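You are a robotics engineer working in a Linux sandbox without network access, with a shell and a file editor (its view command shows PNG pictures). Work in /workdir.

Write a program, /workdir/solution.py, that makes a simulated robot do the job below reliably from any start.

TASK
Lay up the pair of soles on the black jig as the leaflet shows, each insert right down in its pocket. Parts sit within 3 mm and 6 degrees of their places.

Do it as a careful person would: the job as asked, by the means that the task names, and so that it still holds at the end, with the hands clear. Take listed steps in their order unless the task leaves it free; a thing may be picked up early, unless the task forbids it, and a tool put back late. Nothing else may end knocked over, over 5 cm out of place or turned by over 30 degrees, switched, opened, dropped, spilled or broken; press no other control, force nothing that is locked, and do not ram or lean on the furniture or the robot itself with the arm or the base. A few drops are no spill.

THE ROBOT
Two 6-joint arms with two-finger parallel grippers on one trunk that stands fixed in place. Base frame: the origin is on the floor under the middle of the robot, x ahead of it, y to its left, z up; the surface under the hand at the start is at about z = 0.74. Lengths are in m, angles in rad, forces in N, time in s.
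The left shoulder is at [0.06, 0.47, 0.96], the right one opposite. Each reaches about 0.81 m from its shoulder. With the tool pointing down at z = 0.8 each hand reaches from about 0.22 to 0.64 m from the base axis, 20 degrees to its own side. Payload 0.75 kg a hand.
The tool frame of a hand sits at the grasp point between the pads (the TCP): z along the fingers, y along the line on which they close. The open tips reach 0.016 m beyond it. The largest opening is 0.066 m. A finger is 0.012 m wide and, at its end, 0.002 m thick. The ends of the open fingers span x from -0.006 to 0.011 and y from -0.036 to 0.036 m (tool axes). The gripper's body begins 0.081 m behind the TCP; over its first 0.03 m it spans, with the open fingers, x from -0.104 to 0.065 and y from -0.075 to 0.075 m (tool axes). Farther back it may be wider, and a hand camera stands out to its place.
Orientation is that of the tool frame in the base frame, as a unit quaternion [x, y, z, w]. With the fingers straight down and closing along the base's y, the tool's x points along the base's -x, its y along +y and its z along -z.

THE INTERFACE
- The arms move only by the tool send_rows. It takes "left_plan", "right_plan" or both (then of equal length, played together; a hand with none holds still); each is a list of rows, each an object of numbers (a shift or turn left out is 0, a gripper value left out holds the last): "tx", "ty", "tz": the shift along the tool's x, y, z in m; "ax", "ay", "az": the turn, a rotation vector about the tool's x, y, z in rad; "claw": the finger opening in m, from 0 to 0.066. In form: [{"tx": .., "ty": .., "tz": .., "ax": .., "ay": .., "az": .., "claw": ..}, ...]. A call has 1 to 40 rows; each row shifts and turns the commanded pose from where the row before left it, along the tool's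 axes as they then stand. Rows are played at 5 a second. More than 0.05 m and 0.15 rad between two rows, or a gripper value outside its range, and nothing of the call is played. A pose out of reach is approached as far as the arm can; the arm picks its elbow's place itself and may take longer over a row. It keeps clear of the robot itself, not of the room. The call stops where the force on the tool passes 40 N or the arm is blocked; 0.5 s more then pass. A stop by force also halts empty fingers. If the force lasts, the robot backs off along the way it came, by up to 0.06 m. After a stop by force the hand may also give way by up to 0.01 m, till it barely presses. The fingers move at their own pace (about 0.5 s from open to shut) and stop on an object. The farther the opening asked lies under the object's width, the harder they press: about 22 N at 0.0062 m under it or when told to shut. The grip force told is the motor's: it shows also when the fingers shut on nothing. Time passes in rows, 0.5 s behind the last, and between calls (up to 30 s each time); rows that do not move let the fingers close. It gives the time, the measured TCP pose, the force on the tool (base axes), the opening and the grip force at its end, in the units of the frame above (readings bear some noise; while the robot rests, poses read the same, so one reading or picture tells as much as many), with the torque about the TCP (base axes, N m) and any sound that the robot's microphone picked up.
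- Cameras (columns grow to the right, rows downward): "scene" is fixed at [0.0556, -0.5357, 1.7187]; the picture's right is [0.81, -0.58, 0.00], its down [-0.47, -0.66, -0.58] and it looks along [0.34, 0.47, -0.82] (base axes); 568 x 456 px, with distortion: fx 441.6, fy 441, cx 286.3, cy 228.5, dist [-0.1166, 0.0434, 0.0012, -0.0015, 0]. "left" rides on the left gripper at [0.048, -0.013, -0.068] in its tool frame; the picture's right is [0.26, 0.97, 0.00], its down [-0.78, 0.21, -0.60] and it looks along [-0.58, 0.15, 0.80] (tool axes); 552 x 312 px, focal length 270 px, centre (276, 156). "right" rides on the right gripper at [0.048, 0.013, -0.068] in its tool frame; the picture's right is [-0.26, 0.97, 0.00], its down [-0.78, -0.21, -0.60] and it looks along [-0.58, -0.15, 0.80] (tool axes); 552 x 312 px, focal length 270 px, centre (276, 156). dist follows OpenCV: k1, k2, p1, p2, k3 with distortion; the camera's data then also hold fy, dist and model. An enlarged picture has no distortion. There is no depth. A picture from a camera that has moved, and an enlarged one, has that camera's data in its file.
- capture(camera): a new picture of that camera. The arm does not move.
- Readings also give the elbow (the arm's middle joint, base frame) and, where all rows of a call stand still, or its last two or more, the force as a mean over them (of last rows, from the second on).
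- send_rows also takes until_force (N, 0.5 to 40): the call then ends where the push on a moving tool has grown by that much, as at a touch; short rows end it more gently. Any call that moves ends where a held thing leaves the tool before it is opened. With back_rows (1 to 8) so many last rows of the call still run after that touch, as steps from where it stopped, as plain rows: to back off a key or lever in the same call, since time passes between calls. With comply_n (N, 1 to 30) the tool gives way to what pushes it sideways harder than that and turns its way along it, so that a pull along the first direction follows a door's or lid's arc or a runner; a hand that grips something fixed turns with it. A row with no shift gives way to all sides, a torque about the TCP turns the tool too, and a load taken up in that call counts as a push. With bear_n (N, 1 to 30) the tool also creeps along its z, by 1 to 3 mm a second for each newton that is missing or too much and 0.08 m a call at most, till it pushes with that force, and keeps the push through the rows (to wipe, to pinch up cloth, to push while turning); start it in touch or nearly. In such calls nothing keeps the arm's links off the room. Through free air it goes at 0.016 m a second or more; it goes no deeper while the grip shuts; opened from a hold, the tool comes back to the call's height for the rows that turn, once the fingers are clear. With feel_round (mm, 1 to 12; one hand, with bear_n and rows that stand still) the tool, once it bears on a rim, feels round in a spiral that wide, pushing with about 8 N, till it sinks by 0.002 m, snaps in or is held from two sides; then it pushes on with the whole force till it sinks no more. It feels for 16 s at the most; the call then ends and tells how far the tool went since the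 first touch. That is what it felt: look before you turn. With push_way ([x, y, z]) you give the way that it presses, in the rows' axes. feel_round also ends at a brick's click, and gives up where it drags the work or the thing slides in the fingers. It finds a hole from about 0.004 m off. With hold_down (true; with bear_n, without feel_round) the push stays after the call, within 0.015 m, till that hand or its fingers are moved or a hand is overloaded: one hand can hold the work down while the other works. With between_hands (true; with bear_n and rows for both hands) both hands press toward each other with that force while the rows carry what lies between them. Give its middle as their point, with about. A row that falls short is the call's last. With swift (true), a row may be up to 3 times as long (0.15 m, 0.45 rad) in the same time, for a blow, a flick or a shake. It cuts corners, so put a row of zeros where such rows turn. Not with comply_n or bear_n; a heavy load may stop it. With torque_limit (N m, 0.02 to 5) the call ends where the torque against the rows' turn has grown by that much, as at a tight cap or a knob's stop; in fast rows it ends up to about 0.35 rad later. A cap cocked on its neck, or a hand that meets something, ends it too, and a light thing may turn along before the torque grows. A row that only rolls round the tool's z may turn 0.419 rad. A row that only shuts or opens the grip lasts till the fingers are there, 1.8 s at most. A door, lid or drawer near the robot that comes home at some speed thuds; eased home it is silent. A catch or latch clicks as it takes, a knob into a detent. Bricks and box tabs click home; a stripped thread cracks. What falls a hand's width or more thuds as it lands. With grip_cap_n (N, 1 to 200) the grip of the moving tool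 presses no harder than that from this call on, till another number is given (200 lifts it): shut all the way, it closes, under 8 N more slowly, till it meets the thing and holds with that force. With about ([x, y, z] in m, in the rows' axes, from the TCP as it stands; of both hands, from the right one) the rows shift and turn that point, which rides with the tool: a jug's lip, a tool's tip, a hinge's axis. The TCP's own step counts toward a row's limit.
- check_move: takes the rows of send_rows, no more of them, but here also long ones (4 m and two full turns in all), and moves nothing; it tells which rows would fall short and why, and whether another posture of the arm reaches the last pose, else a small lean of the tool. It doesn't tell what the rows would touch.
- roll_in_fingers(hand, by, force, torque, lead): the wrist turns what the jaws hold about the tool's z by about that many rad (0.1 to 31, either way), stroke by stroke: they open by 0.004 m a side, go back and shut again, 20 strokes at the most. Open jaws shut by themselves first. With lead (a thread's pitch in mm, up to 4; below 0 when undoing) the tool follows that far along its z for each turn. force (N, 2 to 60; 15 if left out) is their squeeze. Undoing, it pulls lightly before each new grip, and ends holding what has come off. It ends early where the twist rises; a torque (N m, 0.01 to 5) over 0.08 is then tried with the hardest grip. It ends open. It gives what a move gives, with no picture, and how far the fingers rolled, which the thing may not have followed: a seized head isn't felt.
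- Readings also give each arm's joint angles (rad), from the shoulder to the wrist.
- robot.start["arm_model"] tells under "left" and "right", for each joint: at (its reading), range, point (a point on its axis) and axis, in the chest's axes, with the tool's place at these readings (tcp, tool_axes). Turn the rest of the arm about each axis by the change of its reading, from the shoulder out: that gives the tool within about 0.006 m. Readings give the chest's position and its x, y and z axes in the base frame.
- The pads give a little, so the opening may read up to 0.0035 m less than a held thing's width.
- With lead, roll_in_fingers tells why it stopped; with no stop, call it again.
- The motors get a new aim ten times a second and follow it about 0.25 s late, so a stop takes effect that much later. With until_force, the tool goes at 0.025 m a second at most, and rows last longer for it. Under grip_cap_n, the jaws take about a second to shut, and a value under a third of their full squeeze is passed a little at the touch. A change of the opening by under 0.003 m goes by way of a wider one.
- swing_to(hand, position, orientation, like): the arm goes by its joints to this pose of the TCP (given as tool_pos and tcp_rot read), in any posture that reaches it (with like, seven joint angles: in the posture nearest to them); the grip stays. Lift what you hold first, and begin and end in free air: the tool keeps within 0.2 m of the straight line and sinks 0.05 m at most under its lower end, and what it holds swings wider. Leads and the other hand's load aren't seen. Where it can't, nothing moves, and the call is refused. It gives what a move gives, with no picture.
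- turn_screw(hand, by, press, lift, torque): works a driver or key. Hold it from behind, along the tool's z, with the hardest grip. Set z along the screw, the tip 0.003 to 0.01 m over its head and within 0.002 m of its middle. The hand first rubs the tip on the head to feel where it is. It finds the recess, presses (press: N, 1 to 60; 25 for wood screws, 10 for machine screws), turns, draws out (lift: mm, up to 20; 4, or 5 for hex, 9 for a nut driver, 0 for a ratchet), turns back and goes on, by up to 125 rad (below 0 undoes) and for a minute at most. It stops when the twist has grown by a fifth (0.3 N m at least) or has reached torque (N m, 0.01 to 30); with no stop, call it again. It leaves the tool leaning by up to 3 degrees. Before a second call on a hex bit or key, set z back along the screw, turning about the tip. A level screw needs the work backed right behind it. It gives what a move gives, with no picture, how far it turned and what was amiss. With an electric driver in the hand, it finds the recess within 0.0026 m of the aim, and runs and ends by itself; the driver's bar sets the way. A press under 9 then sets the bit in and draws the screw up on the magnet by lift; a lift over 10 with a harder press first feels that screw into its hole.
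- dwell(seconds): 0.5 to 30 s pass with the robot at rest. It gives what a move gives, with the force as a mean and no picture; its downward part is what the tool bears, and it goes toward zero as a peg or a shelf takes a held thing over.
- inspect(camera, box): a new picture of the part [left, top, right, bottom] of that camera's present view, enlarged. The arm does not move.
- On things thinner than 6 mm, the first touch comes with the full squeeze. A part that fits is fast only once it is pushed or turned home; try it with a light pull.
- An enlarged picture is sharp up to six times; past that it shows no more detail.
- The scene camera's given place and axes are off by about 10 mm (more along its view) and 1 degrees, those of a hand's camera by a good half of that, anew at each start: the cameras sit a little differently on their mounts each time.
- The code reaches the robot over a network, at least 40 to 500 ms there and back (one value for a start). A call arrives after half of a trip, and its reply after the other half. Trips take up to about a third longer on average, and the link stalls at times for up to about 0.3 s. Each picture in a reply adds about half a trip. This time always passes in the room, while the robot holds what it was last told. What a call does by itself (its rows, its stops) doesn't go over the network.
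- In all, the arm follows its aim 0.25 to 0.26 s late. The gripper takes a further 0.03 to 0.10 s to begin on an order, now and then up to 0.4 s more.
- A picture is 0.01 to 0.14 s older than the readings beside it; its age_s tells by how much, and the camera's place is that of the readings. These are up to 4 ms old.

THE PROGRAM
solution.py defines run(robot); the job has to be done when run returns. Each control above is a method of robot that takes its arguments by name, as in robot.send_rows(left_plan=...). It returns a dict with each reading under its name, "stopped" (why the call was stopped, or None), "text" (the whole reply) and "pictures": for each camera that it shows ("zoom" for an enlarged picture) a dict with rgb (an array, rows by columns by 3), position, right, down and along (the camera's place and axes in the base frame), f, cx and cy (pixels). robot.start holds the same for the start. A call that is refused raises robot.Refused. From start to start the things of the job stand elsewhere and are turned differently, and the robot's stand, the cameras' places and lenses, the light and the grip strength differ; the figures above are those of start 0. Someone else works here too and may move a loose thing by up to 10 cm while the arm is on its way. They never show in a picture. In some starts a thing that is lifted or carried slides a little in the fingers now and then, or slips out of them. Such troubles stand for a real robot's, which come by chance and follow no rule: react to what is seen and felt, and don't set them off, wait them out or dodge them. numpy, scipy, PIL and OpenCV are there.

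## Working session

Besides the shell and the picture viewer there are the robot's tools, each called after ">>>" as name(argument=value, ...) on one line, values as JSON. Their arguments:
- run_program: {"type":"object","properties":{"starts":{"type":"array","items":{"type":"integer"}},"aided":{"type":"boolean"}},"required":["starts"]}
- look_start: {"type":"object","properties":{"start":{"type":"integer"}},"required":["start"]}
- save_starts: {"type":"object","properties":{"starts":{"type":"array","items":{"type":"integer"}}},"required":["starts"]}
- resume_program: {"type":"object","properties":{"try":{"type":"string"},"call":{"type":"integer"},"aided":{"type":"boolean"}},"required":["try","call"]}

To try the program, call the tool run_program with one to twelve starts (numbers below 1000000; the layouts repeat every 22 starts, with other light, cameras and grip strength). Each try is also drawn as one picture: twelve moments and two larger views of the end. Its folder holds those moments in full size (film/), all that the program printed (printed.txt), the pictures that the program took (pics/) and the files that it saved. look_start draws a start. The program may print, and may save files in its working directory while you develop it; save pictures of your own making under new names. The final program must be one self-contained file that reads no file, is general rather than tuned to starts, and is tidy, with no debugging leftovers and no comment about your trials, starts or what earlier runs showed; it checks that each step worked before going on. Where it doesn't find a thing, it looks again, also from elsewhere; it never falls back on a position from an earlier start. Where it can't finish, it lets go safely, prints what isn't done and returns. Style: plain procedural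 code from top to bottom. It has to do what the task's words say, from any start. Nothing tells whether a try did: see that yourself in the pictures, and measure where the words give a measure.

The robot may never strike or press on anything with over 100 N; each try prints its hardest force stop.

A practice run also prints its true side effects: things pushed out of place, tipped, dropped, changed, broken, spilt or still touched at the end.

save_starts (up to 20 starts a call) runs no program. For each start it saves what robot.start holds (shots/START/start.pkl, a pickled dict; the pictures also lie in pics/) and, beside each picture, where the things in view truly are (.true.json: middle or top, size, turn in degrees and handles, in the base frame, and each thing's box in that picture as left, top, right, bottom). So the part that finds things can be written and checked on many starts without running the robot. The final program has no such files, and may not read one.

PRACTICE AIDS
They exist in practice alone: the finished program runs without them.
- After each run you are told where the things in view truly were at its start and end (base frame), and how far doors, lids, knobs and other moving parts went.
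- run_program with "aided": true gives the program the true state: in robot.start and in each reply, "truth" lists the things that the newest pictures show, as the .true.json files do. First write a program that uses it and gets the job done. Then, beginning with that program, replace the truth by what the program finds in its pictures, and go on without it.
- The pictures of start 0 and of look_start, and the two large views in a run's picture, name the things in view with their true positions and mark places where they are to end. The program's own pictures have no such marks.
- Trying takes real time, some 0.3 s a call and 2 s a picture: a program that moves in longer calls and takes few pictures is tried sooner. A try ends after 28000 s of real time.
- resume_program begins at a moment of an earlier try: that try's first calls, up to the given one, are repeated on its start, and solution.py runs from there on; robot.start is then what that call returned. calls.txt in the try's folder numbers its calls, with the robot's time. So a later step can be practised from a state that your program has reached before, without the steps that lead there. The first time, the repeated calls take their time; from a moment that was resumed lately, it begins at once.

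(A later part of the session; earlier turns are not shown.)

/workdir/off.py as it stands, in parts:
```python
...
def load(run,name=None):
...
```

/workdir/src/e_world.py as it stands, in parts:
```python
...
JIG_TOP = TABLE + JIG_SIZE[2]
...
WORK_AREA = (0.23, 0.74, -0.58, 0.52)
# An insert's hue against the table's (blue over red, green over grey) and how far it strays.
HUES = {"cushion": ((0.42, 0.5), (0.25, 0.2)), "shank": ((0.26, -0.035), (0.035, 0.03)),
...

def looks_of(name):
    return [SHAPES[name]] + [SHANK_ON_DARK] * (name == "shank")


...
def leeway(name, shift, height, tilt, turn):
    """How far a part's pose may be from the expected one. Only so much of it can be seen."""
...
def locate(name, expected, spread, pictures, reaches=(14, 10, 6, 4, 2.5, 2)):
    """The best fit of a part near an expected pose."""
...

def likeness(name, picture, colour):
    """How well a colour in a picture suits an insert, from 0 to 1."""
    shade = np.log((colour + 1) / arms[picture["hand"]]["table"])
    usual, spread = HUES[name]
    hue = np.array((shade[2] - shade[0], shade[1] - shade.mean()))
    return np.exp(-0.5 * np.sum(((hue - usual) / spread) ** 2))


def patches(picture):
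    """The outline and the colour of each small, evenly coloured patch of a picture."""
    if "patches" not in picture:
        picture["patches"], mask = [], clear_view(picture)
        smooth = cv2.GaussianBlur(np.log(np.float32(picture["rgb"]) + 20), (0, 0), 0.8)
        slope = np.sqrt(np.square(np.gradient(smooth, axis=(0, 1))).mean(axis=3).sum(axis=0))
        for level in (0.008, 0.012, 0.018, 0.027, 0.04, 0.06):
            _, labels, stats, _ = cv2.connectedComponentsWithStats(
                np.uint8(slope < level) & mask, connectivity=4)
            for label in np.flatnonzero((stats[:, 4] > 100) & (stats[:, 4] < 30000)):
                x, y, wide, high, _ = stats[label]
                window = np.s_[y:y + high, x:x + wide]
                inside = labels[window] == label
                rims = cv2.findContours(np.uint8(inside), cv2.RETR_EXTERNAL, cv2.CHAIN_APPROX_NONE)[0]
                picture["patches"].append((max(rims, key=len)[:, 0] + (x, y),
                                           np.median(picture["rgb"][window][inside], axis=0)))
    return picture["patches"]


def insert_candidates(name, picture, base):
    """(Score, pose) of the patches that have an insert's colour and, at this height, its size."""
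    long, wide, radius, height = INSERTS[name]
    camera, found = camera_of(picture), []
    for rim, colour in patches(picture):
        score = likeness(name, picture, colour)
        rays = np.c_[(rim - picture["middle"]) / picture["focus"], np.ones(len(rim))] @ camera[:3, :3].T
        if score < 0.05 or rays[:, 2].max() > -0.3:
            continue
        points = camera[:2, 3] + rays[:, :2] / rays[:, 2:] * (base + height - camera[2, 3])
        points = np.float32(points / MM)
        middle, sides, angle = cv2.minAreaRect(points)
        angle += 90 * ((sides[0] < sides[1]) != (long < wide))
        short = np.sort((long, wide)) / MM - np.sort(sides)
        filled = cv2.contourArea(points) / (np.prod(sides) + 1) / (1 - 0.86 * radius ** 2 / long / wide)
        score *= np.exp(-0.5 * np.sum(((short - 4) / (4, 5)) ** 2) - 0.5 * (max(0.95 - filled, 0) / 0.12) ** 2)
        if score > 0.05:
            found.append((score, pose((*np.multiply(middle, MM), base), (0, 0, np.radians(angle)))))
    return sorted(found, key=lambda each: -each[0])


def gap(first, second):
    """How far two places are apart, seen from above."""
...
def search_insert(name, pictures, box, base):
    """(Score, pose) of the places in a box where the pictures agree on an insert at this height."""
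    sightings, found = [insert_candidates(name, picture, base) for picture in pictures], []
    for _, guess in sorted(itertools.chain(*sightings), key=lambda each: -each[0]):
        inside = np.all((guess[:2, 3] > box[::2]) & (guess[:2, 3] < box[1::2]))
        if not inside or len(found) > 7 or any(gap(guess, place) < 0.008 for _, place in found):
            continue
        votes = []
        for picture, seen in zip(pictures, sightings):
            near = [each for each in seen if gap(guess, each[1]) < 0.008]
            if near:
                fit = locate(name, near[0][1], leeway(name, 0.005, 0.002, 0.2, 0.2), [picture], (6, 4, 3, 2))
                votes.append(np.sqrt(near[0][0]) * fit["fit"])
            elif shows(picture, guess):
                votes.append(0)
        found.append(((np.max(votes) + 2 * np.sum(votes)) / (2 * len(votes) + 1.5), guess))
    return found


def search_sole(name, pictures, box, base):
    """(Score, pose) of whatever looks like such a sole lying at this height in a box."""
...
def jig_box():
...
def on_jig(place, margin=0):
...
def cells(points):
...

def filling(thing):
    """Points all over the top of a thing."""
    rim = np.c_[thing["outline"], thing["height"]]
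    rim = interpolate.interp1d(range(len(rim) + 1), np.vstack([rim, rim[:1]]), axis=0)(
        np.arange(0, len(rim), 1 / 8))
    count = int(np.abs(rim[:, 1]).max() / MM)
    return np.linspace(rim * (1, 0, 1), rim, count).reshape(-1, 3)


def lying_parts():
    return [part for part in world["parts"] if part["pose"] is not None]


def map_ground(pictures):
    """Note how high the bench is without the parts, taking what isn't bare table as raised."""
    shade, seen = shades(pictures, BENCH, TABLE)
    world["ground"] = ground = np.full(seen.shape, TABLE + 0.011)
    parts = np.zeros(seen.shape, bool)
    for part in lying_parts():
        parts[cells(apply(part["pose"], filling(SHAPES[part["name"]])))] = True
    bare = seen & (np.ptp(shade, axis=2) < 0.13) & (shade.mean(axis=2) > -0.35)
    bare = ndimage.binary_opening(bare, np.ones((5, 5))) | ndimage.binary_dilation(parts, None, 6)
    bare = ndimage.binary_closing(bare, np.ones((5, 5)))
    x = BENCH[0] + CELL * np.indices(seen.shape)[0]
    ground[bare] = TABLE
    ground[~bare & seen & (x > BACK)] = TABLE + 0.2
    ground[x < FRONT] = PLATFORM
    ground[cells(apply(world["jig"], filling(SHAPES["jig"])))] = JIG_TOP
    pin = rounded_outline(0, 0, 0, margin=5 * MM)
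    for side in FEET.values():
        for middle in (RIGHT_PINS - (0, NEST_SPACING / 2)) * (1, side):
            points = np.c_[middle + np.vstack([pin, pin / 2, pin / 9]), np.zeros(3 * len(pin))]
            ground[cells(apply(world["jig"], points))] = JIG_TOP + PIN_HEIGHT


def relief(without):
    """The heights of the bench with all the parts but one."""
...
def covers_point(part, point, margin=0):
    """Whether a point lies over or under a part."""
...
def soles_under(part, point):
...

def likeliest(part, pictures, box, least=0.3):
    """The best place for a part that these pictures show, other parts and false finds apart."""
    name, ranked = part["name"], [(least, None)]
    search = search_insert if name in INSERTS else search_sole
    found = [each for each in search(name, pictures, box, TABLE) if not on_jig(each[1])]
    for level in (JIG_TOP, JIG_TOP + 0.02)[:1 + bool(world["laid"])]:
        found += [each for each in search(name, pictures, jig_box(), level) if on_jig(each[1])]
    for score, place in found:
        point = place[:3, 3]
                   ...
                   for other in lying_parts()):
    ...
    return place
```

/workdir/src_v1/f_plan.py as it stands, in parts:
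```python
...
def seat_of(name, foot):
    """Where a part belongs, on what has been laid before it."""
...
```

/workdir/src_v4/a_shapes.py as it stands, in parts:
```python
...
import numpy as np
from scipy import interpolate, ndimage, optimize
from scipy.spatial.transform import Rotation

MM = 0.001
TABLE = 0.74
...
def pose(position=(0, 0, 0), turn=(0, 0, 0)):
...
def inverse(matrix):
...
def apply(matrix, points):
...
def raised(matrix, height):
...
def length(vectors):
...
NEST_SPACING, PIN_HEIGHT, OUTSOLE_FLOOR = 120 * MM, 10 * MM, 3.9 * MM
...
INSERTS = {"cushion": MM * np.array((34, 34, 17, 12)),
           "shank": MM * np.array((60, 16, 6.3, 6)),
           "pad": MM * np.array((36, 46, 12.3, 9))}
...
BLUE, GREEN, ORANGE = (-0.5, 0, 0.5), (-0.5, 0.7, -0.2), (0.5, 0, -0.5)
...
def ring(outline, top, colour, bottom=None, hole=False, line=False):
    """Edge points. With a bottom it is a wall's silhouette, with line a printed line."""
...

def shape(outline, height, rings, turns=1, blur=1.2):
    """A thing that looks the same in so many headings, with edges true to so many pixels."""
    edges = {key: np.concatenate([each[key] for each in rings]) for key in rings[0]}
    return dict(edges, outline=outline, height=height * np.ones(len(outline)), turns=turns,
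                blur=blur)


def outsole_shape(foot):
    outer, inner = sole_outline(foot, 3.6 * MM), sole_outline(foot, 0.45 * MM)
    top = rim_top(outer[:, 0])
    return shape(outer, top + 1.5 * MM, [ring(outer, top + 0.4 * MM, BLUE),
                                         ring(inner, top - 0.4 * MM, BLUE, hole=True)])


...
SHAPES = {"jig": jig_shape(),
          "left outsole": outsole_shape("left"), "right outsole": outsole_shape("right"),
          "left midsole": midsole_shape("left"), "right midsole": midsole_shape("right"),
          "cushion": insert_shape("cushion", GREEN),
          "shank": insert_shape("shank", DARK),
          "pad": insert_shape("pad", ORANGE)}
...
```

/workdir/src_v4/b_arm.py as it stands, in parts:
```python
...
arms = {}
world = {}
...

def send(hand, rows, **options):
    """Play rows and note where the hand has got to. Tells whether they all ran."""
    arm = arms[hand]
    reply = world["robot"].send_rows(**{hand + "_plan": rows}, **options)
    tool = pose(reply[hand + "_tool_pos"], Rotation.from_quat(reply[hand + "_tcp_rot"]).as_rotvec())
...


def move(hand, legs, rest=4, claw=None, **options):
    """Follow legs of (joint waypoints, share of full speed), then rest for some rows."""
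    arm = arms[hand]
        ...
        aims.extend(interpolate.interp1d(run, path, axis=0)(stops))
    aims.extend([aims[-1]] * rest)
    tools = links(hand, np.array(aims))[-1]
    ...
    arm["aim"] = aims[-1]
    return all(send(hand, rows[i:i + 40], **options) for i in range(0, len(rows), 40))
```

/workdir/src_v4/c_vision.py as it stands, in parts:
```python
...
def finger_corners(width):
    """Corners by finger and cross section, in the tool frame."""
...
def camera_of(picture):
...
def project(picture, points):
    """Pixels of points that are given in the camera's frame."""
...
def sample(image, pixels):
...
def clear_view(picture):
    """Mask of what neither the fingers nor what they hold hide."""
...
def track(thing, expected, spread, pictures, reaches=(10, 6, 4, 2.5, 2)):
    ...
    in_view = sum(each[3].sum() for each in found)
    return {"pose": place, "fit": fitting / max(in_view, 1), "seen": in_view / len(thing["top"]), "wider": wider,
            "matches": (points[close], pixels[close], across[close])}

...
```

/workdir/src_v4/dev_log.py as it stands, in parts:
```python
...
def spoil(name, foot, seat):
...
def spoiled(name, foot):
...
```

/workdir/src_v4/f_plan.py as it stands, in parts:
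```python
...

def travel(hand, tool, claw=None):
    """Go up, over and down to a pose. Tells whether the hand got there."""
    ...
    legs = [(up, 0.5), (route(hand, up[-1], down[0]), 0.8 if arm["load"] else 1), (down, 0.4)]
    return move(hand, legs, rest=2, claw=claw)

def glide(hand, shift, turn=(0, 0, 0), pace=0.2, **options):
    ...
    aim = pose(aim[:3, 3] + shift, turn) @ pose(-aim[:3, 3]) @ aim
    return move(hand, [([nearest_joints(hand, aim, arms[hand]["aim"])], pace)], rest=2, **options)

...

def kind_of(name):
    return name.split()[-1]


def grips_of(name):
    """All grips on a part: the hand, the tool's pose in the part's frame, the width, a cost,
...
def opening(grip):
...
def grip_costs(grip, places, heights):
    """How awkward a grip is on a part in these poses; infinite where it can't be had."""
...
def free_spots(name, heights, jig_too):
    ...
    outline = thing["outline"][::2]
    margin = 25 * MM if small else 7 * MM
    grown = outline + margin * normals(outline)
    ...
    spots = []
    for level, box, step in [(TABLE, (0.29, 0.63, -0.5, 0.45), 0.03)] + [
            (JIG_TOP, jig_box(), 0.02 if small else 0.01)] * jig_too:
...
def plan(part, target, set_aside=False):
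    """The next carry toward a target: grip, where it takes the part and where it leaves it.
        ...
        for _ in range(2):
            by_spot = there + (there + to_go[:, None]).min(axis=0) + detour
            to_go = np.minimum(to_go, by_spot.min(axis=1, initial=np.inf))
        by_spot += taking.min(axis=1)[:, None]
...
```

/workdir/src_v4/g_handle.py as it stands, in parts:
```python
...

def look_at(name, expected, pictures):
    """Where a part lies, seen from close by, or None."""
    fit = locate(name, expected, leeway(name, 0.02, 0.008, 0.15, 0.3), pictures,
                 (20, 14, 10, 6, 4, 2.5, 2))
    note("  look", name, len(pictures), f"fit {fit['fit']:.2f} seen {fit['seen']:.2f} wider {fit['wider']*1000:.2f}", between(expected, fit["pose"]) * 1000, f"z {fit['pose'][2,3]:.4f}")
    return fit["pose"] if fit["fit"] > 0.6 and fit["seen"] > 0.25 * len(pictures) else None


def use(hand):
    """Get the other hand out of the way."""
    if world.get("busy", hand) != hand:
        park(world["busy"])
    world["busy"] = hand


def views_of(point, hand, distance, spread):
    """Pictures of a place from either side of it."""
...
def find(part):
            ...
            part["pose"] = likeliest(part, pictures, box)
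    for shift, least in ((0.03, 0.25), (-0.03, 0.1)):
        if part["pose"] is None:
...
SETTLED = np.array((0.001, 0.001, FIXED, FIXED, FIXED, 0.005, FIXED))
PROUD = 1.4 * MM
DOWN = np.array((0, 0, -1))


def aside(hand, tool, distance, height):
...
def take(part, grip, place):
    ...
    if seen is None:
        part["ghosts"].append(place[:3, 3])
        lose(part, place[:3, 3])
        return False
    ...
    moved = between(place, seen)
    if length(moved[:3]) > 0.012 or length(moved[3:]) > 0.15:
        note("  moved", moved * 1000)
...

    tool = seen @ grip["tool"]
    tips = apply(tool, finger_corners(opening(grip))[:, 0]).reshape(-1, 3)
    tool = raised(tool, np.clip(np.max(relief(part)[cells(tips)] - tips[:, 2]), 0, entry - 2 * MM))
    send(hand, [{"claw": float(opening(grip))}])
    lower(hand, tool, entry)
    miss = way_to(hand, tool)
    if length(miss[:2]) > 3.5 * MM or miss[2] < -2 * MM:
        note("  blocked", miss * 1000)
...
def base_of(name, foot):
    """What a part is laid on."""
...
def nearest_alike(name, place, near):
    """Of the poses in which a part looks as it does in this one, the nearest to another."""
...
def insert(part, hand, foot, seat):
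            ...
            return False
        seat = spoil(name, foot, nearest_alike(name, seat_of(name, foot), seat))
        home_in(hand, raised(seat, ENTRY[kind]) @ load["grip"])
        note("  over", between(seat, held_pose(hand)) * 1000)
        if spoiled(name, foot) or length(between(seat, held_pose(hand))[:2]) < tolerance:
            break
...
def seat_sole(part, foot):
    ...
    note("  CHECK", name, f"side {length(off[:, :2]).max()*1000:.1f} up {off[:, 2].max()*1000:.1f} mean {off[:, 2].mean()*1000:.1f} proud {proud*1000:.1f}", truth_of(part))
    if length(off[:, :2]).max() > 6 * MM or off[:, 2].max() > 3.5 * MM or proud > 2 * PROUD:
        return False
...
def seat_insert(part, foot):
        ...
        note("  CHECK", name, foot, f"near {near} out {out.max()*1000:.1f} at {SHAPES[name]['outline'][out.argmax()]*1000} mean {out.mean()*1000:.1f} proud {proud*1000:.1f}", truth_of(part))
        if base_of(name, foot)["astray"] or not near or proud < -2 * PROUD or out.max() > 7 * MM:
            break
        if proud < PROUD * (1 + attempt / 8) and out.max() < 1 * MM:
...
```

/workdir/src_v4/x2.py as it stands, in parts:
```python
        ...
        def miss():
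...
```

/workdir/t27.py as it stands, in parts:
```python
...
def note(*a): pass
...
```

View /workdir/tmp/m.png

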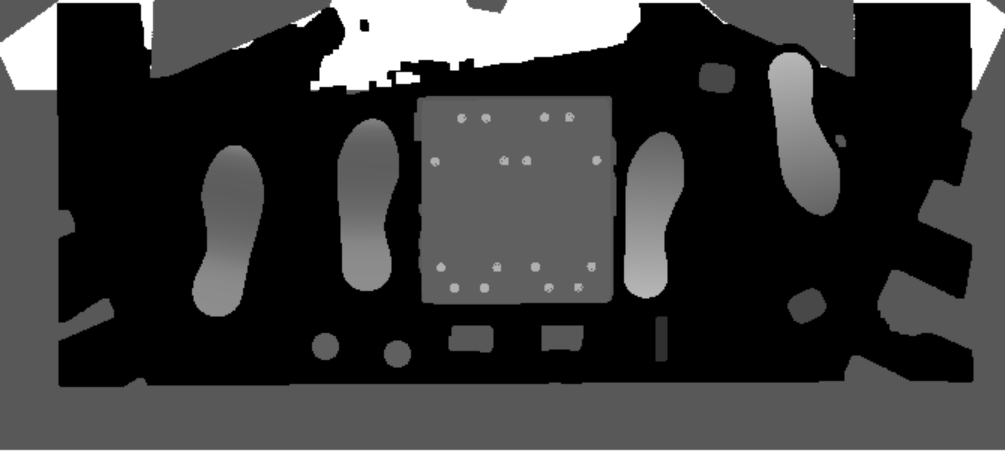

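```bash
cd /workdir && python - <<'EOF'
s=open('src/e_world.py').read()
old=s[s.index("# An insert's hue against"):s.index("def looks_of")]
s=s.replace(old,'''# An insert's colour against the table's, in logarithms: its least and greatest brightness, blue
# over red and green over grey, and by how much each may stray beyond that.
TINTS = {"cushion": ((-1.3, 0.25, 0.25), (0.5, 0.6, 0.65), (0.2, 0.1, 0.1)),
         "shank": ((-1.4, 0.24, -0.045), (-0.1, 0.34, -0.015), (0.12, 0.022, 0.022)),
         "pad": ((-1.1, -1.75, 0.03), (0, -0.85, 0.14), (0.2, 0.2, 0.1))}


''')
old=s[s.index("def likeness"):s.index("def patches")]
s=s.replace(old,'''def bell(*deviations):
    return np.exp(-0.5 * np.sum(np.hstack(deviations) ** 2))


def likeness(name, picture, colour):
    """How well a colour in a picture suits an insert, from 0 to 1."""
    shade = np.log((colour + 1) / arms[picture["hand"]]["table"])
    tint = np.array((shade.mean(), shade[2] - shade[0], shade[1] - shade.mean()))
    least, greatest, spread = TINTS[name]
    return bell((tint - np.clip(tint, least, greatest)) / spread)


def coloured_like(name, place, pictures):
    """Whether a part's colour shows at a place. Only a shank's edges don't tell that."""
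    points = np.c_[SHAPES[name]["outline"] * 0.6, SHAPES[name]["height"]]
    for picture in pictures if name == "shank" else ():
        pixels = project(picture, apply(inverse(camera_of(picture)) @ place, points))[None]
        colours = sample(picture["rgb"], pixels)[sample(clear_view(picture), pixels) > 0.5]
        if len(colours) and likeness(name, picture, np.median(colours, axis=0)) > 0.25:
            return True
    return name != "shank"


''')
s=s.replace('''        score *= np.exp(-0.5 * np.sum(((short - 4) / (4, 5)) ** 2) - 0.5 * (max(0.95 - filled, 0) / 0.12) ** 2)
''','''        score *= bell((short - 4) / (4, 5), max(0.95 - filled, 0) / 0.12)
''')
s=s.replace('''        found.append(((np.max(votes) + 2 * np.sum(votes)) / (2 * len(votes) + 1.5), guess))''',
'''        found.append((np.sqrt((max(votes) + 2 * sum(votes)) / (2 * len(votes) + 1.5)), guess))''')
old=s[s.index("def likeliest"):]
s=s.replace(old,'''def floor_under(part, place):
    """The height of what a part in this place lies on."""
    tops = [other["pose"][2, 3] + SHAPES[other["name"]]["height"].mean()
            for other in soles_under(part, place[:3, 3])]
    return max(tops + [JIG_TOP if on_jig(place) else TABLE])


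def likeliest(part, pictures, box, least=0.3):
    """The best place for a part that these pictures show, other parts and false finds apart."""
    name, ranked = part["name"], [(least, None)]
    twins = [other for other in lying_parts() if other is not part and other["name"] == name]
    for level in (TABLE, JIG_TOP, JIG_TOP + 0.02):
        if name in INSERTS:
            found = search_insert(name, pictures, box, level)
        else:
            found = search_sole(name, pictures, box if level == TABLE else jig_box(), level)
        for score, place in found:
            if not any(covers_point(twin, place[:3, 3], 0.01) for twin in twins):
                doubts = sum(gap(place, ghost) < 0.012 for ghost in part["ghosts"])
                afloat = abs(level - floor_under(part, place))
                ranked.append((score * 0.6 ** (doubts + afloat / 0.015), place))
    score, place = max(ranked, key=lambda each: each[0])
    note("likeliest", name, sorted([round(float(r[0]), 2) for r in ranked])[::-1][:4], place is not None and place[:3, 3])
    return place


''')
open('src/e_world.py','w').write(s)

s=open('src/g_handle.py').read()
old=s[s.index("def look_at"):s.index("def use(")]
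s=s.replace(old,'''def look_at(name, expected, pictures):
    """Where a part lies, seen from close by, or None."""
    guesses, spread = [expected], leeway(name, 0.02, 0.008, 0.15, 0.3)
    for picture in pictures if name in INSERTS else ():
        guesses += [nearest_alike(name, place, expected)
                    for _, place in insert_candidates(name, picture, expected[2, 3])
                    if gap(place, expected) < 0.03][:1]
    fits = [locate(name, guess, spread, pictures, (20, 14, 10, 6, 4, 2.5, 2)[2 * (guess is not expected):])
            for guess in guesses]
    note("  look", name, len(pictures), [(round(fit["fit"], 2), round(fit["seen"], 2), coloured_like(name, fit["pose"], pictures)) for fit in fits])
    fits = [fit for fit in fits if fit["fit"] > 0.55 and fit["seen"] > 0.25 * len(pictures)
            and coloured_like(name, fit["pose"], pictures)]
    return max(fits, key=lambda fit: fit["fit"])["pose"] if fits else None


''')
s=s.replace('''        part["ghosts"].append(place[:3, 3])
''','''        part["ghosts"].append(place)
''')
open('src/g_handle.py','w').write(s)
EOF
python t15.py 0 1 2 3 5 8 9 10 | cut -c1-110
```

```text
likeliest left outsole [0.69, 0.32, 0.3, 0.1] [0.5644 0.1576 0.7398]
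likeliest right outsole [0.63, 0.3, 0.13, 0.08] [0.5234 0.3884 0.739 ]
likeliest left midsole [0.81, 0.36, 0.3, 0.26] [ 0.5305 -0.2772  0.7399]
likeliest right midsole [0.68, 0.3, 0.21, 0.14] [ 0.5691 -0.4209  0.7391]
likeliest cushion [0.82, 0.75, 0.46, 0.45] [0.3619 0.1171 0.74  ]
likeliest shank [0.88, 0.69, 0.49, 0.44] [ 0.4909 -0.0704  0.752 ]
likeliest pad [0.89, 0.79, 0.44, 0.37] [ 0.2825 -0.2586  0.74  ]
likeliest cushion [0.75, 0.46, 0.3, 0.18] [0.325  0.2739 0.74  ]
likeliest shank [0.69, 0.3, 0.3, 0.29] [0.2749 0.1283 0.74  ]
likeliest pad [0.79, 0.36, 0.31, 0.3] [ 0.3715 -0.2487  0.74  ]
0 52.04998779296875
likeliest left outsole [0.71, 0.3, 0.28, 0.13] [0.5455 0.1773 0.74  ]
likeliest right outsole [0.56, 0.3, 0.23, 0.1] [0.4591 0.3967 0.7395]
likeliest left midsole [0.84, 0.33, 0.3, 0.21] [ 0.5362 -0.2765  0.7394]
likeliest right midsole [0.68, 0.3, 0.22, 0.14] [ 0.5618 -0.4472  0.7399]
likeliest cushion [0.82, 0.8, 0.39, 0.34] [0.3731 0.2076 0.74  ]
likeliest shank [0.9, 0.6, 0.51, 0.46] [ 0.4539 -0.0879  0.752 ]
likeliest pad [0.94, 0.92, 0.5, 0.48] [ 0.3487 -0.4308  0.74  ]
likeliest cushion [0.8, 0.39, 0.3, 0.29] [0.2949 0.1875 0.74  ]
likeliest shank [0.6, 0.33, 0.3, 0.28] [ 0.3135 -0.192   0.74  ]
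likeliest pad [0.92, 0.41, 0.34, 0.3] [ 0.3204 -0.2649  0.74  ]
1 53.11290240287781
likeliest left outsole [0.7, 0.3, 0.24, 0.11] [0.5277 0.1472 0.7396]
likeliest right outsole [0.67, 0.3, 0.18, 0.08] [0.4925 0.3369 0.7395]
likeliest left midsole [0.84, 0.3, 0.23, 0.17] [ 0.5154 -0.2304  0.7397]
likeliest right midsole [0.53, 0.3, 0.25, 0.23] [ 0.6196 -0.4323  0.7398]
likeliest cushion [0.79, 0.71, 0.4, 0.38] [0.3274 0.1084 0.74  ]
likeliest shank [0.75, 0.74, 0.66, 0.56] [0.5685 0.0722 0.752 ]
likeliest pad [0.92, 0.85, 0.59, 0.51] [ 0.6958 -0.3155  0.74  ]
likeliest cushion [0.71, 0.38, 0.3, 0.29] [0.338  0.2048 0.74  ]
likeliest shank [0.74, 0.43, 0.38, 0.3] [ 0.3468 -0.2451  0.74  ]
likeliest pad [0.85, 0.51, 0.3, 0.15] [ 0.3911 -0.4339  0.74  ]
2 44.527376890182495
likeliest left outsole [0.5, 0.3, 0.13, 0.07] [0.5625 0.1637 0.74  ]
likeliest right outsole [0.61, 0.3, 0.23, 0.07] [0.4955 0.3835 0.7398]
likeliest left midsole [0.84, 0.31, 0.3, 0.19] [ 0.5143 -0.2792  0.7398]
likeliest right midsole [0.6, 0.3, 0.27, 0.15] [ 0.6373 -0.4144  0.7401]
likeliest cushion [0.84, 0.79, 0.48, 0.37] [0.4334 0.2908 0.74  ]
likeliest shank [0.88, 0.71, 0.53, 0.47] [ 0.5536 -0.069   0.752 ]
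likeliest pad [0.91, 0.53, 0.44, 0.41] [ 0.3653 -0.3798  0.74  ]
likeliest cushion [0.79, 0.37, 0.35, 0.3] [0.3474 0.1417 0.74  ]
likeliest shank [0.71, 0.42, 0.3, 0.18] [ 0.3447 -0.265   0.74  ]
likeliest pad [0.53, 0.3, 0.29, 0.21] [ 0.3528 -0.2967  0.74  ]
3 52.225719928741455
likeliest left outsole [0.69, 0.3, 0.2, 0.17] [0.4445 0.1807 0.7395]
likeliest right outsole [0.57, 0.3, 0.1, 0.09] [0.4779 0.3964 0.7394]
likeliest left midsole [0.83, 0.41, 0.3, 0.16] [ 0.4948 -0.2481  0.7397]
likeliest right midsole [0.75, 0.3, 0.21, 0.18] [ 0.5407 -0.4632  0.7402]
likeliest cushion [0.84, 0.66, 0.45, 0.37] [0.3199 0.3542 0.74  ]
likeliest shank [0.84, 0.83, 0.48, 0.48] [ 0.4696 -0.1243  0.752 ]
likeliest pad [0.93, 0.82, 0.59, 0.42] [ 0.307  -0.3759  0.74  ]
likeliest cushion [0.66, 0.33, 0.3, 0.3] [0.2814 0.104  0.74  ]
likeliest shank [0.83, 0.48, 0.4, 0.3] [ 0.2654 -0.0221  0.74  ]
likeliest pad [0.82, 0.42, 0.37, 0.3] [ 0.3183 -0.2655  0.74  ]
5 52.40509486198425
likeliest left outsole [0.71, 0.31, 0.3, 0.13] [0.5526 0.1883 0.74  ]
likeliest right outsole [0.64, 0.3, 0.16, 0.09] [0.5058 0.3669 0.7394]
likeliest left midsole [0.84, 0.43, 0.3, 0.25] [ 0.5094 -0.2298  0.74  ]
likeliest right midsole [0.69, 0.3, 0.25, 0.14] [ 0.4215 -0.4362  0.7394]
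likeliest cushion [0.87, 0.83, 0.46, 0.37] [0.3541 0.1169 0.74  ]
likeliest shank [0.89, 0.66, 0.51, 0.38] [0.5412 0.0096 0.752 ]
likeliest pad [0.95, 0.92, 0.6, 0.5] [ 0.3084 -0.3124  0.74  ]
likeliest cushion [0.83, 0.37, 0.34, 0.3] [0.3538 0.2241 0.74  ]
likeliest shank [0.66, 0.35, 0.3, 0.27] [0.3158 0.1357 0.74  ]
likeliest pad [0.92, 0.6, 0.3, 0.26] [ 0.639  -0.3848  0.74  ]
8 45.187718868255615
likeliest left outsole [0.69, 0.3, 0.2, 0.17] [0.5293 0.1445 0.7398]
likeliest right outsole [0.51, 0.3, 0.25, 0.08] [0.558  0.3763 0.74  ]
likeliest left midsole [0.87, 0.32, 0.3, 0.24] [ 0.6027 -0.2378  0.7396]
likeliest right midsole [0.59, 0.3, 0.22, 0.15] [ 0.6034 -0.4275  0.7394]
likeliest cushion [0.88, 0.88, 0.49, 0.46] [0.4217 0.2874 0.74  ]
likeliest shank [0.86, 0.54, 0.48, 0.45] [ 0.484  -0.0498  0.752 ]
likeliest pad [0.92, 0.9, 0.46, 0.44] [ 0.3627 -0.2663  0.74  ]
likeliest cushion [0.88, 0.46, 0.33, 0.3] [0.3439 0.0836 0.74  ]
likeliest shank [0.48, 0.3, 0.28, 0.09] [ 0.332  -0.0952  0.74  ]
likeliest pad [0.9, 0.46, 0.44, 0.3] [ 0.3756 -0.3704  0.74  ]
9 46.429341554641724
likeliest left outsole [0.71, 0.48, 0.3, 0.12] [0.4765 0.1477 0.7396]
likeliest right outsole [0.68, 0.3, 0.15, 0.08] [0.405  0.3616 0.7398]
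likeliest left midsole [0.85, 0.42, 0.3, 0.24] [ 0.5093 -0.2366  0.7392]
likeliest right midsole [0.85, 0.31, 0.3, 0.22] [ 0.453  -0.398   0.7383]
likeliest cushion [0.78, 0.76, 0.47, 0.4] [0.2897 0.1199 0.74  ]
likeliest shank [0.78, 0.56, 0.53, 0.42] [0.4459 0.041  0.752 ]
likeliest pad [0.86, 0.66, 0.38, 0.36] [ 0.3515 -0.2588  0.74  ]
likeliest cushion [0.76, 0.47, 0.4, 0.3] [0.3737 0.261  0.74  ]
likeliest shank [0.56, 0.53, 0.42, 0.32] [ 0.3194 -0.105   0.74  ]
likeliest pad [0.66, 0.34, 0.3, 0.23] [ 0.2921 -0.1747  0.74  ]
10 42.398080587387085
```

```bash
cd /workdir && python - <<'EOF'
s=open('src/e_world.py').read()
s=s.replace('''    twins = [other for other in lying_parts() if other is not part and other["name"] == name]
''','''    twins = [other for other in lying_parts()
             if other is not part and kind_of(other["name"]) == kind_of(name)]
''')
s=s.replace('''def looks_of(name):''','''def kind_of(name):
    return name.split()[-1]


def looks_of(name):''')
open('src/e_world.py','w').write(s)
s=open('src/f_plan.py').read()
s=s.replace('''def kind_of(name):
    return name.split()[-1]


''','')
s=s.replace('''            by_spot = there + (there + to_go[:, None]).min(axis=0) + detour
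''','''            onward = (there + to_go[:, None]).min(axis=0)
            by_spot = there + np.minimum(onward, 20 if set_aside else np.inf) + detour
''')
open('src/f_plan.py','w').write(s)
EOF
ls runs/022_start{1,2,3,5}/state*; grep -h "CHECKPOINT" runs/022_start{1,2,3}/notes.txt | tr '\n' ';'
cat > t31.py <<'EOF'
from off import *
import off,time
last={}
def note(*a): last['n']=a
off.note=note
run,state,kind=sys.argv[1:4]
a,w=pickle.load(open(f'runs/{run}/{state}.pkl','rb'));arms.update(a);world.update(w)
rng=np.random.default_rng(1)
part=[p for p in world['parts'] if p['name']==kind][0]
for p in world['parts']:
    if p['name']==kind: p['pose']=None
H=relief(part);free=ndimage.binary_erosion(H<TABLE+MM,iterations=20)
out=[];t0=time.time()
while len(out)<int(sys.argv[4]):
    x,y=rng.uniform(.24,.7),rng.uniform(-.5,.45)
    if not free[cells(np.array((x,y)))]: continue
    part['pose']=pose((x,y,TABLE),(0,0,rng.uniform(0,6.28)));part['failed']=[]
    foot='left' if y<-.05 else 'right'
    r=plan(part,seat_of(kind,foot));out.append(r)
    print(f"{x:.2f} {y:.2f} {foot}",*last['n'][2:])
print(time.time()-t0)
EOF
```

```text
runs/022_start1/state149.pkl
runs/022_start1/state188.pkl
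runs/022_start1/state221.pkl
runs/022_start1/state280.pkl
runs/022_start1/state312.pkl
runs/022_start1/state343.pkl
runs/022_start1/state395.pkl
runs/022_start1/state446.pkl
runs/022_start1/state517.pkl
runs/022_start1/state68.pkl
runs/022_start1/state88.pkl
runs/022_start2/state110.pkl
runs/022_start2/state201.pkl
runs/022_start2/state233.pkl
runs/022_start2/state285.pkl
runs/022_start2/state322.pkl
runs/022_start2/state367.pkl
runs/022_start2/state401.pkl
runs/022_start2/state454.pkl
runs/022_start2/state615.pkl
runs/022_start2/state668.pkl
runs/022_start2/state68.pkl
runs/022_start3/state100.pkl
runs/022_start3/state121.pkl
runs/022_start3/state226.pkl
runs/022_start3/state347.pkl
runs/022_start3/state408.pkl
runs/022_start3/state484.pkl
runs/022_start3/state517.pkl
runs/022_start3/state550.pkl
runs/022_start3/state584.pkl
runs/022_start3/state639.pkl
runs/022_start3/state671.pkl
runs/022_start5/state130.pkl
runs/022_start5/state190.pkl
runs/022_start5/state229.pkl
runs/022_start5/state343.pkl
runs/022_start5/state383.pkl
runs/022_start5/state416.pkl
runs/022_start5/state449.pkl
runs/022_start5/state68.pkl
173.4 CHECKPOINT 68 ready;242.5 CHECKPOINT 88 right outsole;375.7 CHECKPOINT 149 left outsole;450.3 CHECKPOINT 188 right midsole;516.3 CHECKPOINT 221 left midsole;643.1 CHECKPOINT 280 right cushion;708.6 CHECKPOINT 312 left cushion;769.7 CHECKPOINT 343 right shank;880.9 CHECKPOINT 395 left shank;980.8 CHECKPOINT 446 right pad;1125.0 CHECKPOINT 517 left pad;156.6 CHECKPOINT 68 ready;290.8 CHECKPOINT 110 right outsole;464.2 CHECKPOINT 201 left outsole;515.2 CHECKPOINT 233 right midsole;606.2 CHECKPOINT 285 left midsole;666.4 CHECKPOINT 322 right cushion;766.5 CHECKPOINT 367 left cushion;823.3 CHECKPOINT 401 right shank;925.4 CHECKPOINT 454 left shank;1310.0 CHECKPOINT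 615 right pad;1402.3 CHECKPOINT 668 left pad;235.2 CHECKPOINT 100 ready;281.7 CHECKPOINT 121 right outsole;496.6 CHECKPOINT 226 left outsole;689.5 CHECKPOINT 347 right midsole;802.5 CHECKPOINT 408 left midsole;924.5 CHECKPOINT 484 right cushion;988.3 CHECKPOINT 517 left cushion;1046.1 CHECKPOINT 550 right shank;1113.4 CHECKPOINT 584 left shank;1216.2 CHECKPOINT 639 right pad;1274.1 CHECKPOINT 671 left pad;
```

```bash
cd /workdir && (python t31.py 022_start2 state401 shank 14 > tmp/o1.txt & python t31.py 022_start3 state550 shank 14 > tmp/o2.txt; wait; python t31.py 022_start2 state285 cushion 8 > tmp/o3.txt & python t31.py 022_start3 state639 pad 10 > tmp/o4.txt; wait); cat tmp/o[1-4].txt
```

```text
0.48 0.40 right left cost 5.8 take 0.0 lean 0.42 False [0.35 0.1  0.74] 0.79
0.43 0.29 right left cost 5.4 take 0.0 lean 0.42 False [0.35 0.1  0.74] 0.79
0.49 -0.47 left right cost 2.0 take 0.0 lean 0.70 True [0.5147 0.0196 0.7694] 0.01
0.45 -0.37 left right cost 2.0 take 0.0 lean 0.70 True [0.5147 0.0196 0.7694] 0.01
0.33 -0.25 left right cost 2.0 take 0.0 lean 0.70 True [0.5147 0.0196 0.7694] 0.01
0.37 -0.35 left right cost 2.0 take 0.0 lean 0.70 True [0.5147 0.0196 0.7694] 0.01
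0.48 -0.39 left right cost 2.0 take 0.0 lean 0.70 True [0.5147 0.0196 0.7694] 0.01
0.66 -0.46 left right cost 5.5 take 2.4 lean 0.61 True [0.5147 0.0196 0.7694] 0.01
0.54 0.31 right left cost 5.7 take 0.0 lean 0.42 False [0.35 0.1  0.74] 0.79
0.36 0.30 right left cost 5.4 take 0.0 lean 0.42 False [0.35 0.1  0.74] 0.79
0.48 0.22 right left cost 5.3 take 0.0 lean 0.42 False [0.35 0.1  0.74] 0.79
0.62 0.15 right left cost 5.8 take 0.0 lean 0.61 False [0.35 0.1  0.74] 0.79
0.33 0.26 right left cost 5.3 take 0.0 lean 0.42 False [0.35 0.1  0.74] 0.79
0.64 0.33 right left cost 6.3 take 0.0 lean 0.15 False [0.35 0.1  0.74] 0.79
26.41611623764038
0.48 0.40 right left cost 5.8 take 0.0 lean 0.42 False [0.38 0.1  0.74] 0.79
0.43 0.29 right left cost 5.4 take 0.0 lean 0.42 False [0.38 0.1  0.74] 0.79
0.49 -0.47 left right cost 1.6 take 0.0 lean 0.70 True [0.5206 0.0062 0.7694] -0.02
0.45 -0.37 left right cost 1.6 take 0.0 lean 0.70 True [0.5206 0.0062 0.7694] -0.02
0.59 -0.23 left right cost 1.8 take 0.2 lean 0.70 True [0.5206 0.0062 0.7694] -0.02
0.69 0.41 right left cost 8.9 take 1.1 lean 0.61 False [0.35 0.1  0.74] 1.57
0.49 -0.24 left right cost 1.9 take 0.3 lean 0.70 True [0.5206 0.0062 0.7694] -0.02
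0.66 -0.46 left right cost 5.5 take 2.7 lean 0.61 True [0.5206 0.0062 0.7694] -0.02
0.45 -0.44 left right cost 1.6 take 0.0 lean 0.70 True [0.5206 0.0062 0.7694] -0.02
0.36 0.30 right left cost 5.4 take 0.0 lean 0.42 False [0.38 0.1  0.74] 0.79
0.48 0.22 right left cost 5.3 take 0.0 lean 0.42 False [0.38 0.1  0.74] 0.79
0.62 0.15 right left cost 5.7 take 0.0 lean 0.61 False [0.38 0.1  0.74] 0.79
0.33 -0.42 left right cost 1.6 take 0.0 lean 0.70 True [0.5206 0.0062 0.7694] -0.02
0.64 0.33 right left cost 6.3 take 0.0 lean 0.15 False [0.38 0.1  0.74] 0.79
25.13703989982605
0.48 0.40 right left cost 0.7 take 0.0 lean 0.70 True [ 0.4547 -0.1096  0.7669] -0.78
0.43 0.29 right left cost 0.7 take 0.0 lean 0.70 True [ 0.4547 -0.1096  0.7669] -0.78
0.48 0.40 right left cost 6.0 take 0.0 lean 0.42 False [0.35 0.1  0.74] 1.57
0.43 0.29 right left cost 5.6 take 0.0 lean 0.42 False [0.35 0.1  0.74] 1.57
0.49 -0.47 left right cost 6.4 take 0.0 lean 0.70 True [ 0.5888 -0.0019  0.7634] -0.02
0.45 -0.37 left right cost 6.4 take 0.0 lean 0.70 True [ 0.5888 -0.0019  0.7634] -0.02
0.33 -0.25 left right cost 6.4 take 0.0 lean 0.70 True [ 0.5888 -0.0019  0.7634] -0.02
0.69 0.41 right left cost 6.9 take 0.0 lean 0.52 False [0.35 0.1  0.74] 1.57
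0.49 -0.24 left right cost 6.4 take 0.0 lean 0.70 True [ 0.5888 -0.0019  0.7634] -0.02
0.66 -0.46 left right cost 6.4 take 0.0 lean 0.70 True [ 0.5888 -0.0019  0.7634] -0.02
0.45 -0.44 left right cost 6.4 take 0.0 lean 0.70 True [ 0.5888 -0.0019  0.7634] -0.02
0.36 0.30 right left cost 5.6 take 0.0 lean 0.42 False [0.35 0.1  0.74] 1.57
44.89943528175354Traceback (most recent call last):
  File "/workdir/t31.py", line 19, in <module>
    r=plan(part,seat_of(kind,foot));out.append(r)
                ~~~~~~~^^^^^^^^^^^
  File "/workdir/src/g_handle.py", line 223, in seat_of
    return base_of(name, foot)["pose"] @ pose(offset)
           ~~~~~~~^^^^^^^^^^^^
  File "/workdir/src/g_handle.py", line 211, in base_of
    return world["board"] if below == "jig" else world["laid"][below, foot]
                                                 ~~~~~~~~~~~~~^^^^^^^^^^^^^
KeyError: ('midsole', 'left')
```

```bash
cd /workdir && python - <<'EOF'
def edit(path, *pairs):
    s=open(path).read()
    for a,b in pairs:
        assert s.count(a)==1,(path,a,s.count(a))
        s=s.replace(a,b)
    open(path,'w').write(s)
def cut(path,a,b=None):
    s=open(path).read();return s[s.index(a):s.index(b) if b else None]

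edit('src/a_shapes.py',
('from scipy import interpolate, ndimage, optimize\n','from scipy import interpolate, ndimage, optimize, spatial\n'),
(cut('src/a_shapes.py','def shape(','def outsole_shape'),'''def shape(outline, height, rings, turns=1, blur=1.2):
    """A thing that looks the same in so many headings, with edges true to so many pixels."""
    edges = {key: np.concatenate([each[key] for each in rings]) for key in rings[0]}
    rim = np.c_[outline, height * np.ones(len(outline))]
    fine = interpolate.interp1d(range(len(rim) + 1), np.vstack([rim, rim[:1]]), axis=0)(
        np.arange(0, len(rim), 1 / 8))
    surface = np.linspace(fine * (1, 0, 1), fine, int(np.abs(rim[:, 1]).max() / MM))
    return dict(edges, outline=outline, height=rim[:, 2], surface=surface.reshape(-1, 3),
                turns=turns, blur=blur)


'''),
('''    return shape(outer, top + 1.5 * MM, [ring(outer, top + 0.4 * MM, BLUE),
                                         ring(inner, top - 0.4 * MM, BLUE, hole=True)])
''','''    thing = shape(outer, top + 1.5 * MM, [ring(outer, top + 0.4 * MM, BLUE),
                                          ring(inner, top - 0.4 * MM, BLUE, hole=True)])
    hollow = spatial.KDTree(outer).query(thing["surface"][:, :2])[0] > 5 * MM
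    thing["surface"][hollow, 2] = OUTSOLE_FLOOR
    return thing
'''))

edit('src/e_world.py',
(cut('src/e_world.py','def filling','def lying_parts'),''),
('filling(SHAPES[part["name"]])))] = True','SHAPES[part["name"]]["surface"]))] = True'),
('filling(SHAPES["jig"])','SHAPES["jig"]["surface"]'),
('filling(SHAPES[part["name"]]))\n','SHAPES[part["name"]]["surface"])\n'),
('SHAPES[other["name"]]["height"].mean()','np.median(SHAPES[other["name"]]["surface"][:, 2])'))

edit('src/b_arm.py',
('def send(hand, rows, **options):','def send(hand, rows):'),
('rows}, **options)','rows})'),
('claw=None, **options):','claw=None):'),
('rows[i:i + 40], **options)','rows[i:i + 40])'),
('def move(hand, legs, rest=4, claw','def move(hand, legs, claw'),
('then rest for some rows.','then rest for a moment.'),
('[aims[-1]] * rest','[aims[-1]] * 2'))

for f in ('f_plan','g_handle'):
    s=open(f'src/{f}.py').read()
    s=s.replace(', rest=2, **options)',')').replace(', rest=2,',',').replace(', **options)',')')
    open(f'src/{f}.py','w').write(s)

edit('src/c_vision.py',
(''', "seen": in_view / len(thing["top"]), "wider": wider,
''',''', "seen": in_view / len(thing["top"]),
'''))

edit('src/f_plan.py',
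('margin = 25 * MM if small else 7 * MM','margin = 18 * MM if small else 7 * MM'),
('(0.29, 0.63, -0.5, 0.45), 0.03)]','(0.29, 0.63, -0.5, 0.45), 0.02 if small else 0.03)]'),
)

edit('src/g_handle.py',
('''((0.03, 0.25), (-0.03, 0.1))''','''((0.03, 0.25), (-0.03, 0.15))'''),
('''    tool = seen @ grip["tool"]
    tips = apply(tool, finger_corners(opening(grip))[:, 0]).reshape(-1, 3)
    tool = raised(tool, np.clip(np.max(relief(part)[cells(tips)] - tips[:, 2]), 0, entry - 2 * MM))
''','''    tool, heights = seen @ grip["tool"], relief(part)
    if grip_costs(grip, seen, heights) > HEMMED_IN:
        note("  hemmed in", grip_costs(grip, seen, heights))
        return False
    tips = apply(tool, finger_corners(opening(grip))[:, 0]).reshape(-1, 3)
    tool = raised(tool, np.clip(np.max(heights[cells(tips)] - tips[:, 2]), 0, entry - 2 * MM))
'''),
('length(miss[:2]) > 3.5 * MM','length(miss[:2]) > 5 * MM'),
('PROUD = 1.4 * MM\n','PROUD = 1.4 * MM\n# The cost of a grip beyond which the fingers would come down on something else.\nHEMMED_IN = 16\n'),
(''' wider {fit['wider']*1000:.2f}''',''),
('spoil(name, foot, nearest_alike(name, seat_of(name, foot), seat))','nearest_alike(name, seat_of(name, foot), seat)'),
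('if spoiled(name, foot) or length','if length'),
(' or off[:, 2].max() > 3.5 * MM or proud > 2 * PROUD:',' or off[:, 2].max() > 4 * MM:'),
('''        if base_of(name, foot)["astray"] or not near or proud < -2 * PROUD or out.max() > 7 * MM:
''','''        empty = proud < -2 * PROUD or not coloured_like(name, seat_of(name, foot), pictures)
        if base_of(name, foot)["astray"] or empty or not near or out.max() > 7 * MM:
'''))
EOF
grep -n "options\|rest=" src/[a-h]_*.py; grep -n "plan left outsole" -A12 runs/022_start3/notes.txt | cut -c1-200 | head -70
```

```text
src/g_handle.py:250:    options = alike(name, place)
src/g_handle.py:251:    return options[length(between(near, options)[:, 3:]).argmin()]
62:496.6 plan left outsole left cost 0.3 take 0.0 lean 0.61 True [ 0.5382 -0.0018  0.752 ] -0.02
63-503.1   look left outsole 1 fit 0.97 seen 0.76 wider -0.00 [-0.0038 -0.0628  0.4913  1.829   3.4071  3.0492] z 0.7402
64-505.8   look left outsole 2 fit 0.97 seen 1.38 wider -0.00 [ 0.1047  0.2762  0.1353 12.3233  1.5351 -1.2564] z 0.7403
65-513.7   gripped [-1.3037  1.8868 -2.0011] [-1.0342  0.8818 -2.2691] width 56.8 of 56.4
66-517.9   held fit 0.74 seen 0.32 wider -0.00 [  1.272    0.968   -0.4025  -0.4651  -0.7231 -20.2701]
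67-521.2   held fit 0.83 seen 0.32 wider -0.00 [-0.1417 -0.0588 -0.1786 -4.573   2.5398  0.2183]
68-521.2   seat fit 0.75 seen 0.33 [ 0.2962 -0.2169 -0.0003  0.     -0.      0.1764]
69-525.5   over [ 0.0633  1.3362 12.9417  3.0821  1.6272  7.7495]
70-529.4   held fit 0.60 seen 0.33 wider -0.00 [  5.553   -0.3437  -1.6166  14.8488 -44.5951 -13.4259]
71-529.4   seat fit 0.73 seen 0.32 [ 0.1973 -0.0755 -0.0003  0.     -0.     -0.2152]
72-533.9   over [ 0.5867 -0.5559 13.4112  3.1078 -3.5443  4.9386]
73-537.8   held fit 0.70 seen 0.35 wider -0.00 [-2.7908  0.0445 -1.3023 14.0533 31.2523  0.4563]
74-537.8   seat fit 0.73 seen 0.34 [-0.0547  0.027  -0.0004  0.     -0.      0.3471]
--
90:590.3 plan left outsole left cost 0.3 take 0.0 lean 0.61 True [ 0.5385 -0.002   0.752 ] -0.02
91-592.8   look left outsole 1 fit 0.95 seen 0.62 wider -0.00 [ -1.121   -0.2724  -0.0133  -2.3588 -10.249    5.132 ] z 0.7556
92-595.7   look left outsole 2 fit 0.95 seen 1.23 wider -0.00 [ 0.2566  0.0881 -0.0984  1.6272  6.3037 -3.565 ] z 0.7555
93-604.2   gripped [-0.615   1.791  -2.9782] [-0.3135  1.9857 -3.2158] width 57.0 of 56.4
94-609.1 CALL 303 send_rows stopped in row 8 (left hand): the held thing left the tool; the commanded pose is now the measured one time_s: 609.1 left_tool_pos: [0.4943, 0.108, 0.8265] left_tcp_rot: [0
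95-609.1   DROPPED 0.0
96-625.3 likeliest left outsole [0.5, 0.3, 0.14, 0.11] [0.5188 0.0833 0.7402]
97:625.3 plan left outsole left cost 12.5 take 12.2 lean 0.61 True [ 0.5385 -0.002   0.752 ] -0.02
98-639.0   look left outsole 1 fit 1.00 seen 0.78 wider -0.00 [  -1.5375   -3.0968    8.3794 -165.9179   18.6407   14.304 ] z 0.7486
99-641.8   look left outsole 2 fit 0.92 seen 1.34 wider -0.00 [  0.1723  -0.065    0.1585 -43.947    2.9786   1.5822] z 0.7487
100-641.8   moved [  -1.3615   -3.1326    8.5431 -209.8707   21.4394   16.0526]
101:641.8 plan left outsole left cost 0.3 take 0.0 lean 0.61 True [ 0.5385 -0.002   0.752 ] -0.02
102-644.5   look left outsole 1 fit 1.00 seen 0.73 wider -0.00 [ 0.0746 -0.5064 -0.3817  5.5945 -2.7719  1.059 ] z 0.7485
103-647.4   look left outsole 2 fit 0.97 seen 1.29 wider -0.00 [ 0.0942  0.3315  0.5327 16.4659  1.0564 -1.5933] z 0.7489
104-656.1   gripped [-2.1607  2.1218 -1.1738] [-2.0176  1.7314 -1.1405] width 56.5 of 56.4
105-660.4   held fit 0.84 seen 0.33 wider -0.00 [ 1.2224  2.6146 -0.0566 -5.6009 -8.3692 -8.333 ]
106-663.7   held fit 0.89 seen 0.33 wider -0.00 [-0.1035 -0.0127 -0.0462 -5.6074 -0.7476  0.7262]
107-663.7   seat fit 0.76 seen 0.36 [-0.0671 -0.3322 -0.0002  0.     -0.      0.698 ]
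108-668.2   over [-0.291   0.2883 11.2325 -0.9469  1.9274 -0.4748]
109-669.8   in [ 0.3908  1.607   4.6606 -1.5184 -3.2315 10.1268] depth 0.0
110-682.0   pressing [ 1.8138 -0.5989  2.0133] [-7.2, 9.5, 7.2]
111-683.8   pressed [ 0.9687 -1.8673 -0.2561] [-8.1, 11.1, 2.8]
112-689.5   look left outsole 2 fit 0.99 seen 1.43 wider -0.00 [-0.6584 -0.3353 -0.7204 -9.7343  7.8776 -2.987 ] z 0.7513
113-689.5   CHECK left outsole side 0.8 up 0.3 mean -0.7 proud -0.3 {'centre': [0.531, 0.01, 0.761], 'yaw': 0.0, 'tilt': 0, 'foot_top_z': [0.752, 0.771]}
```

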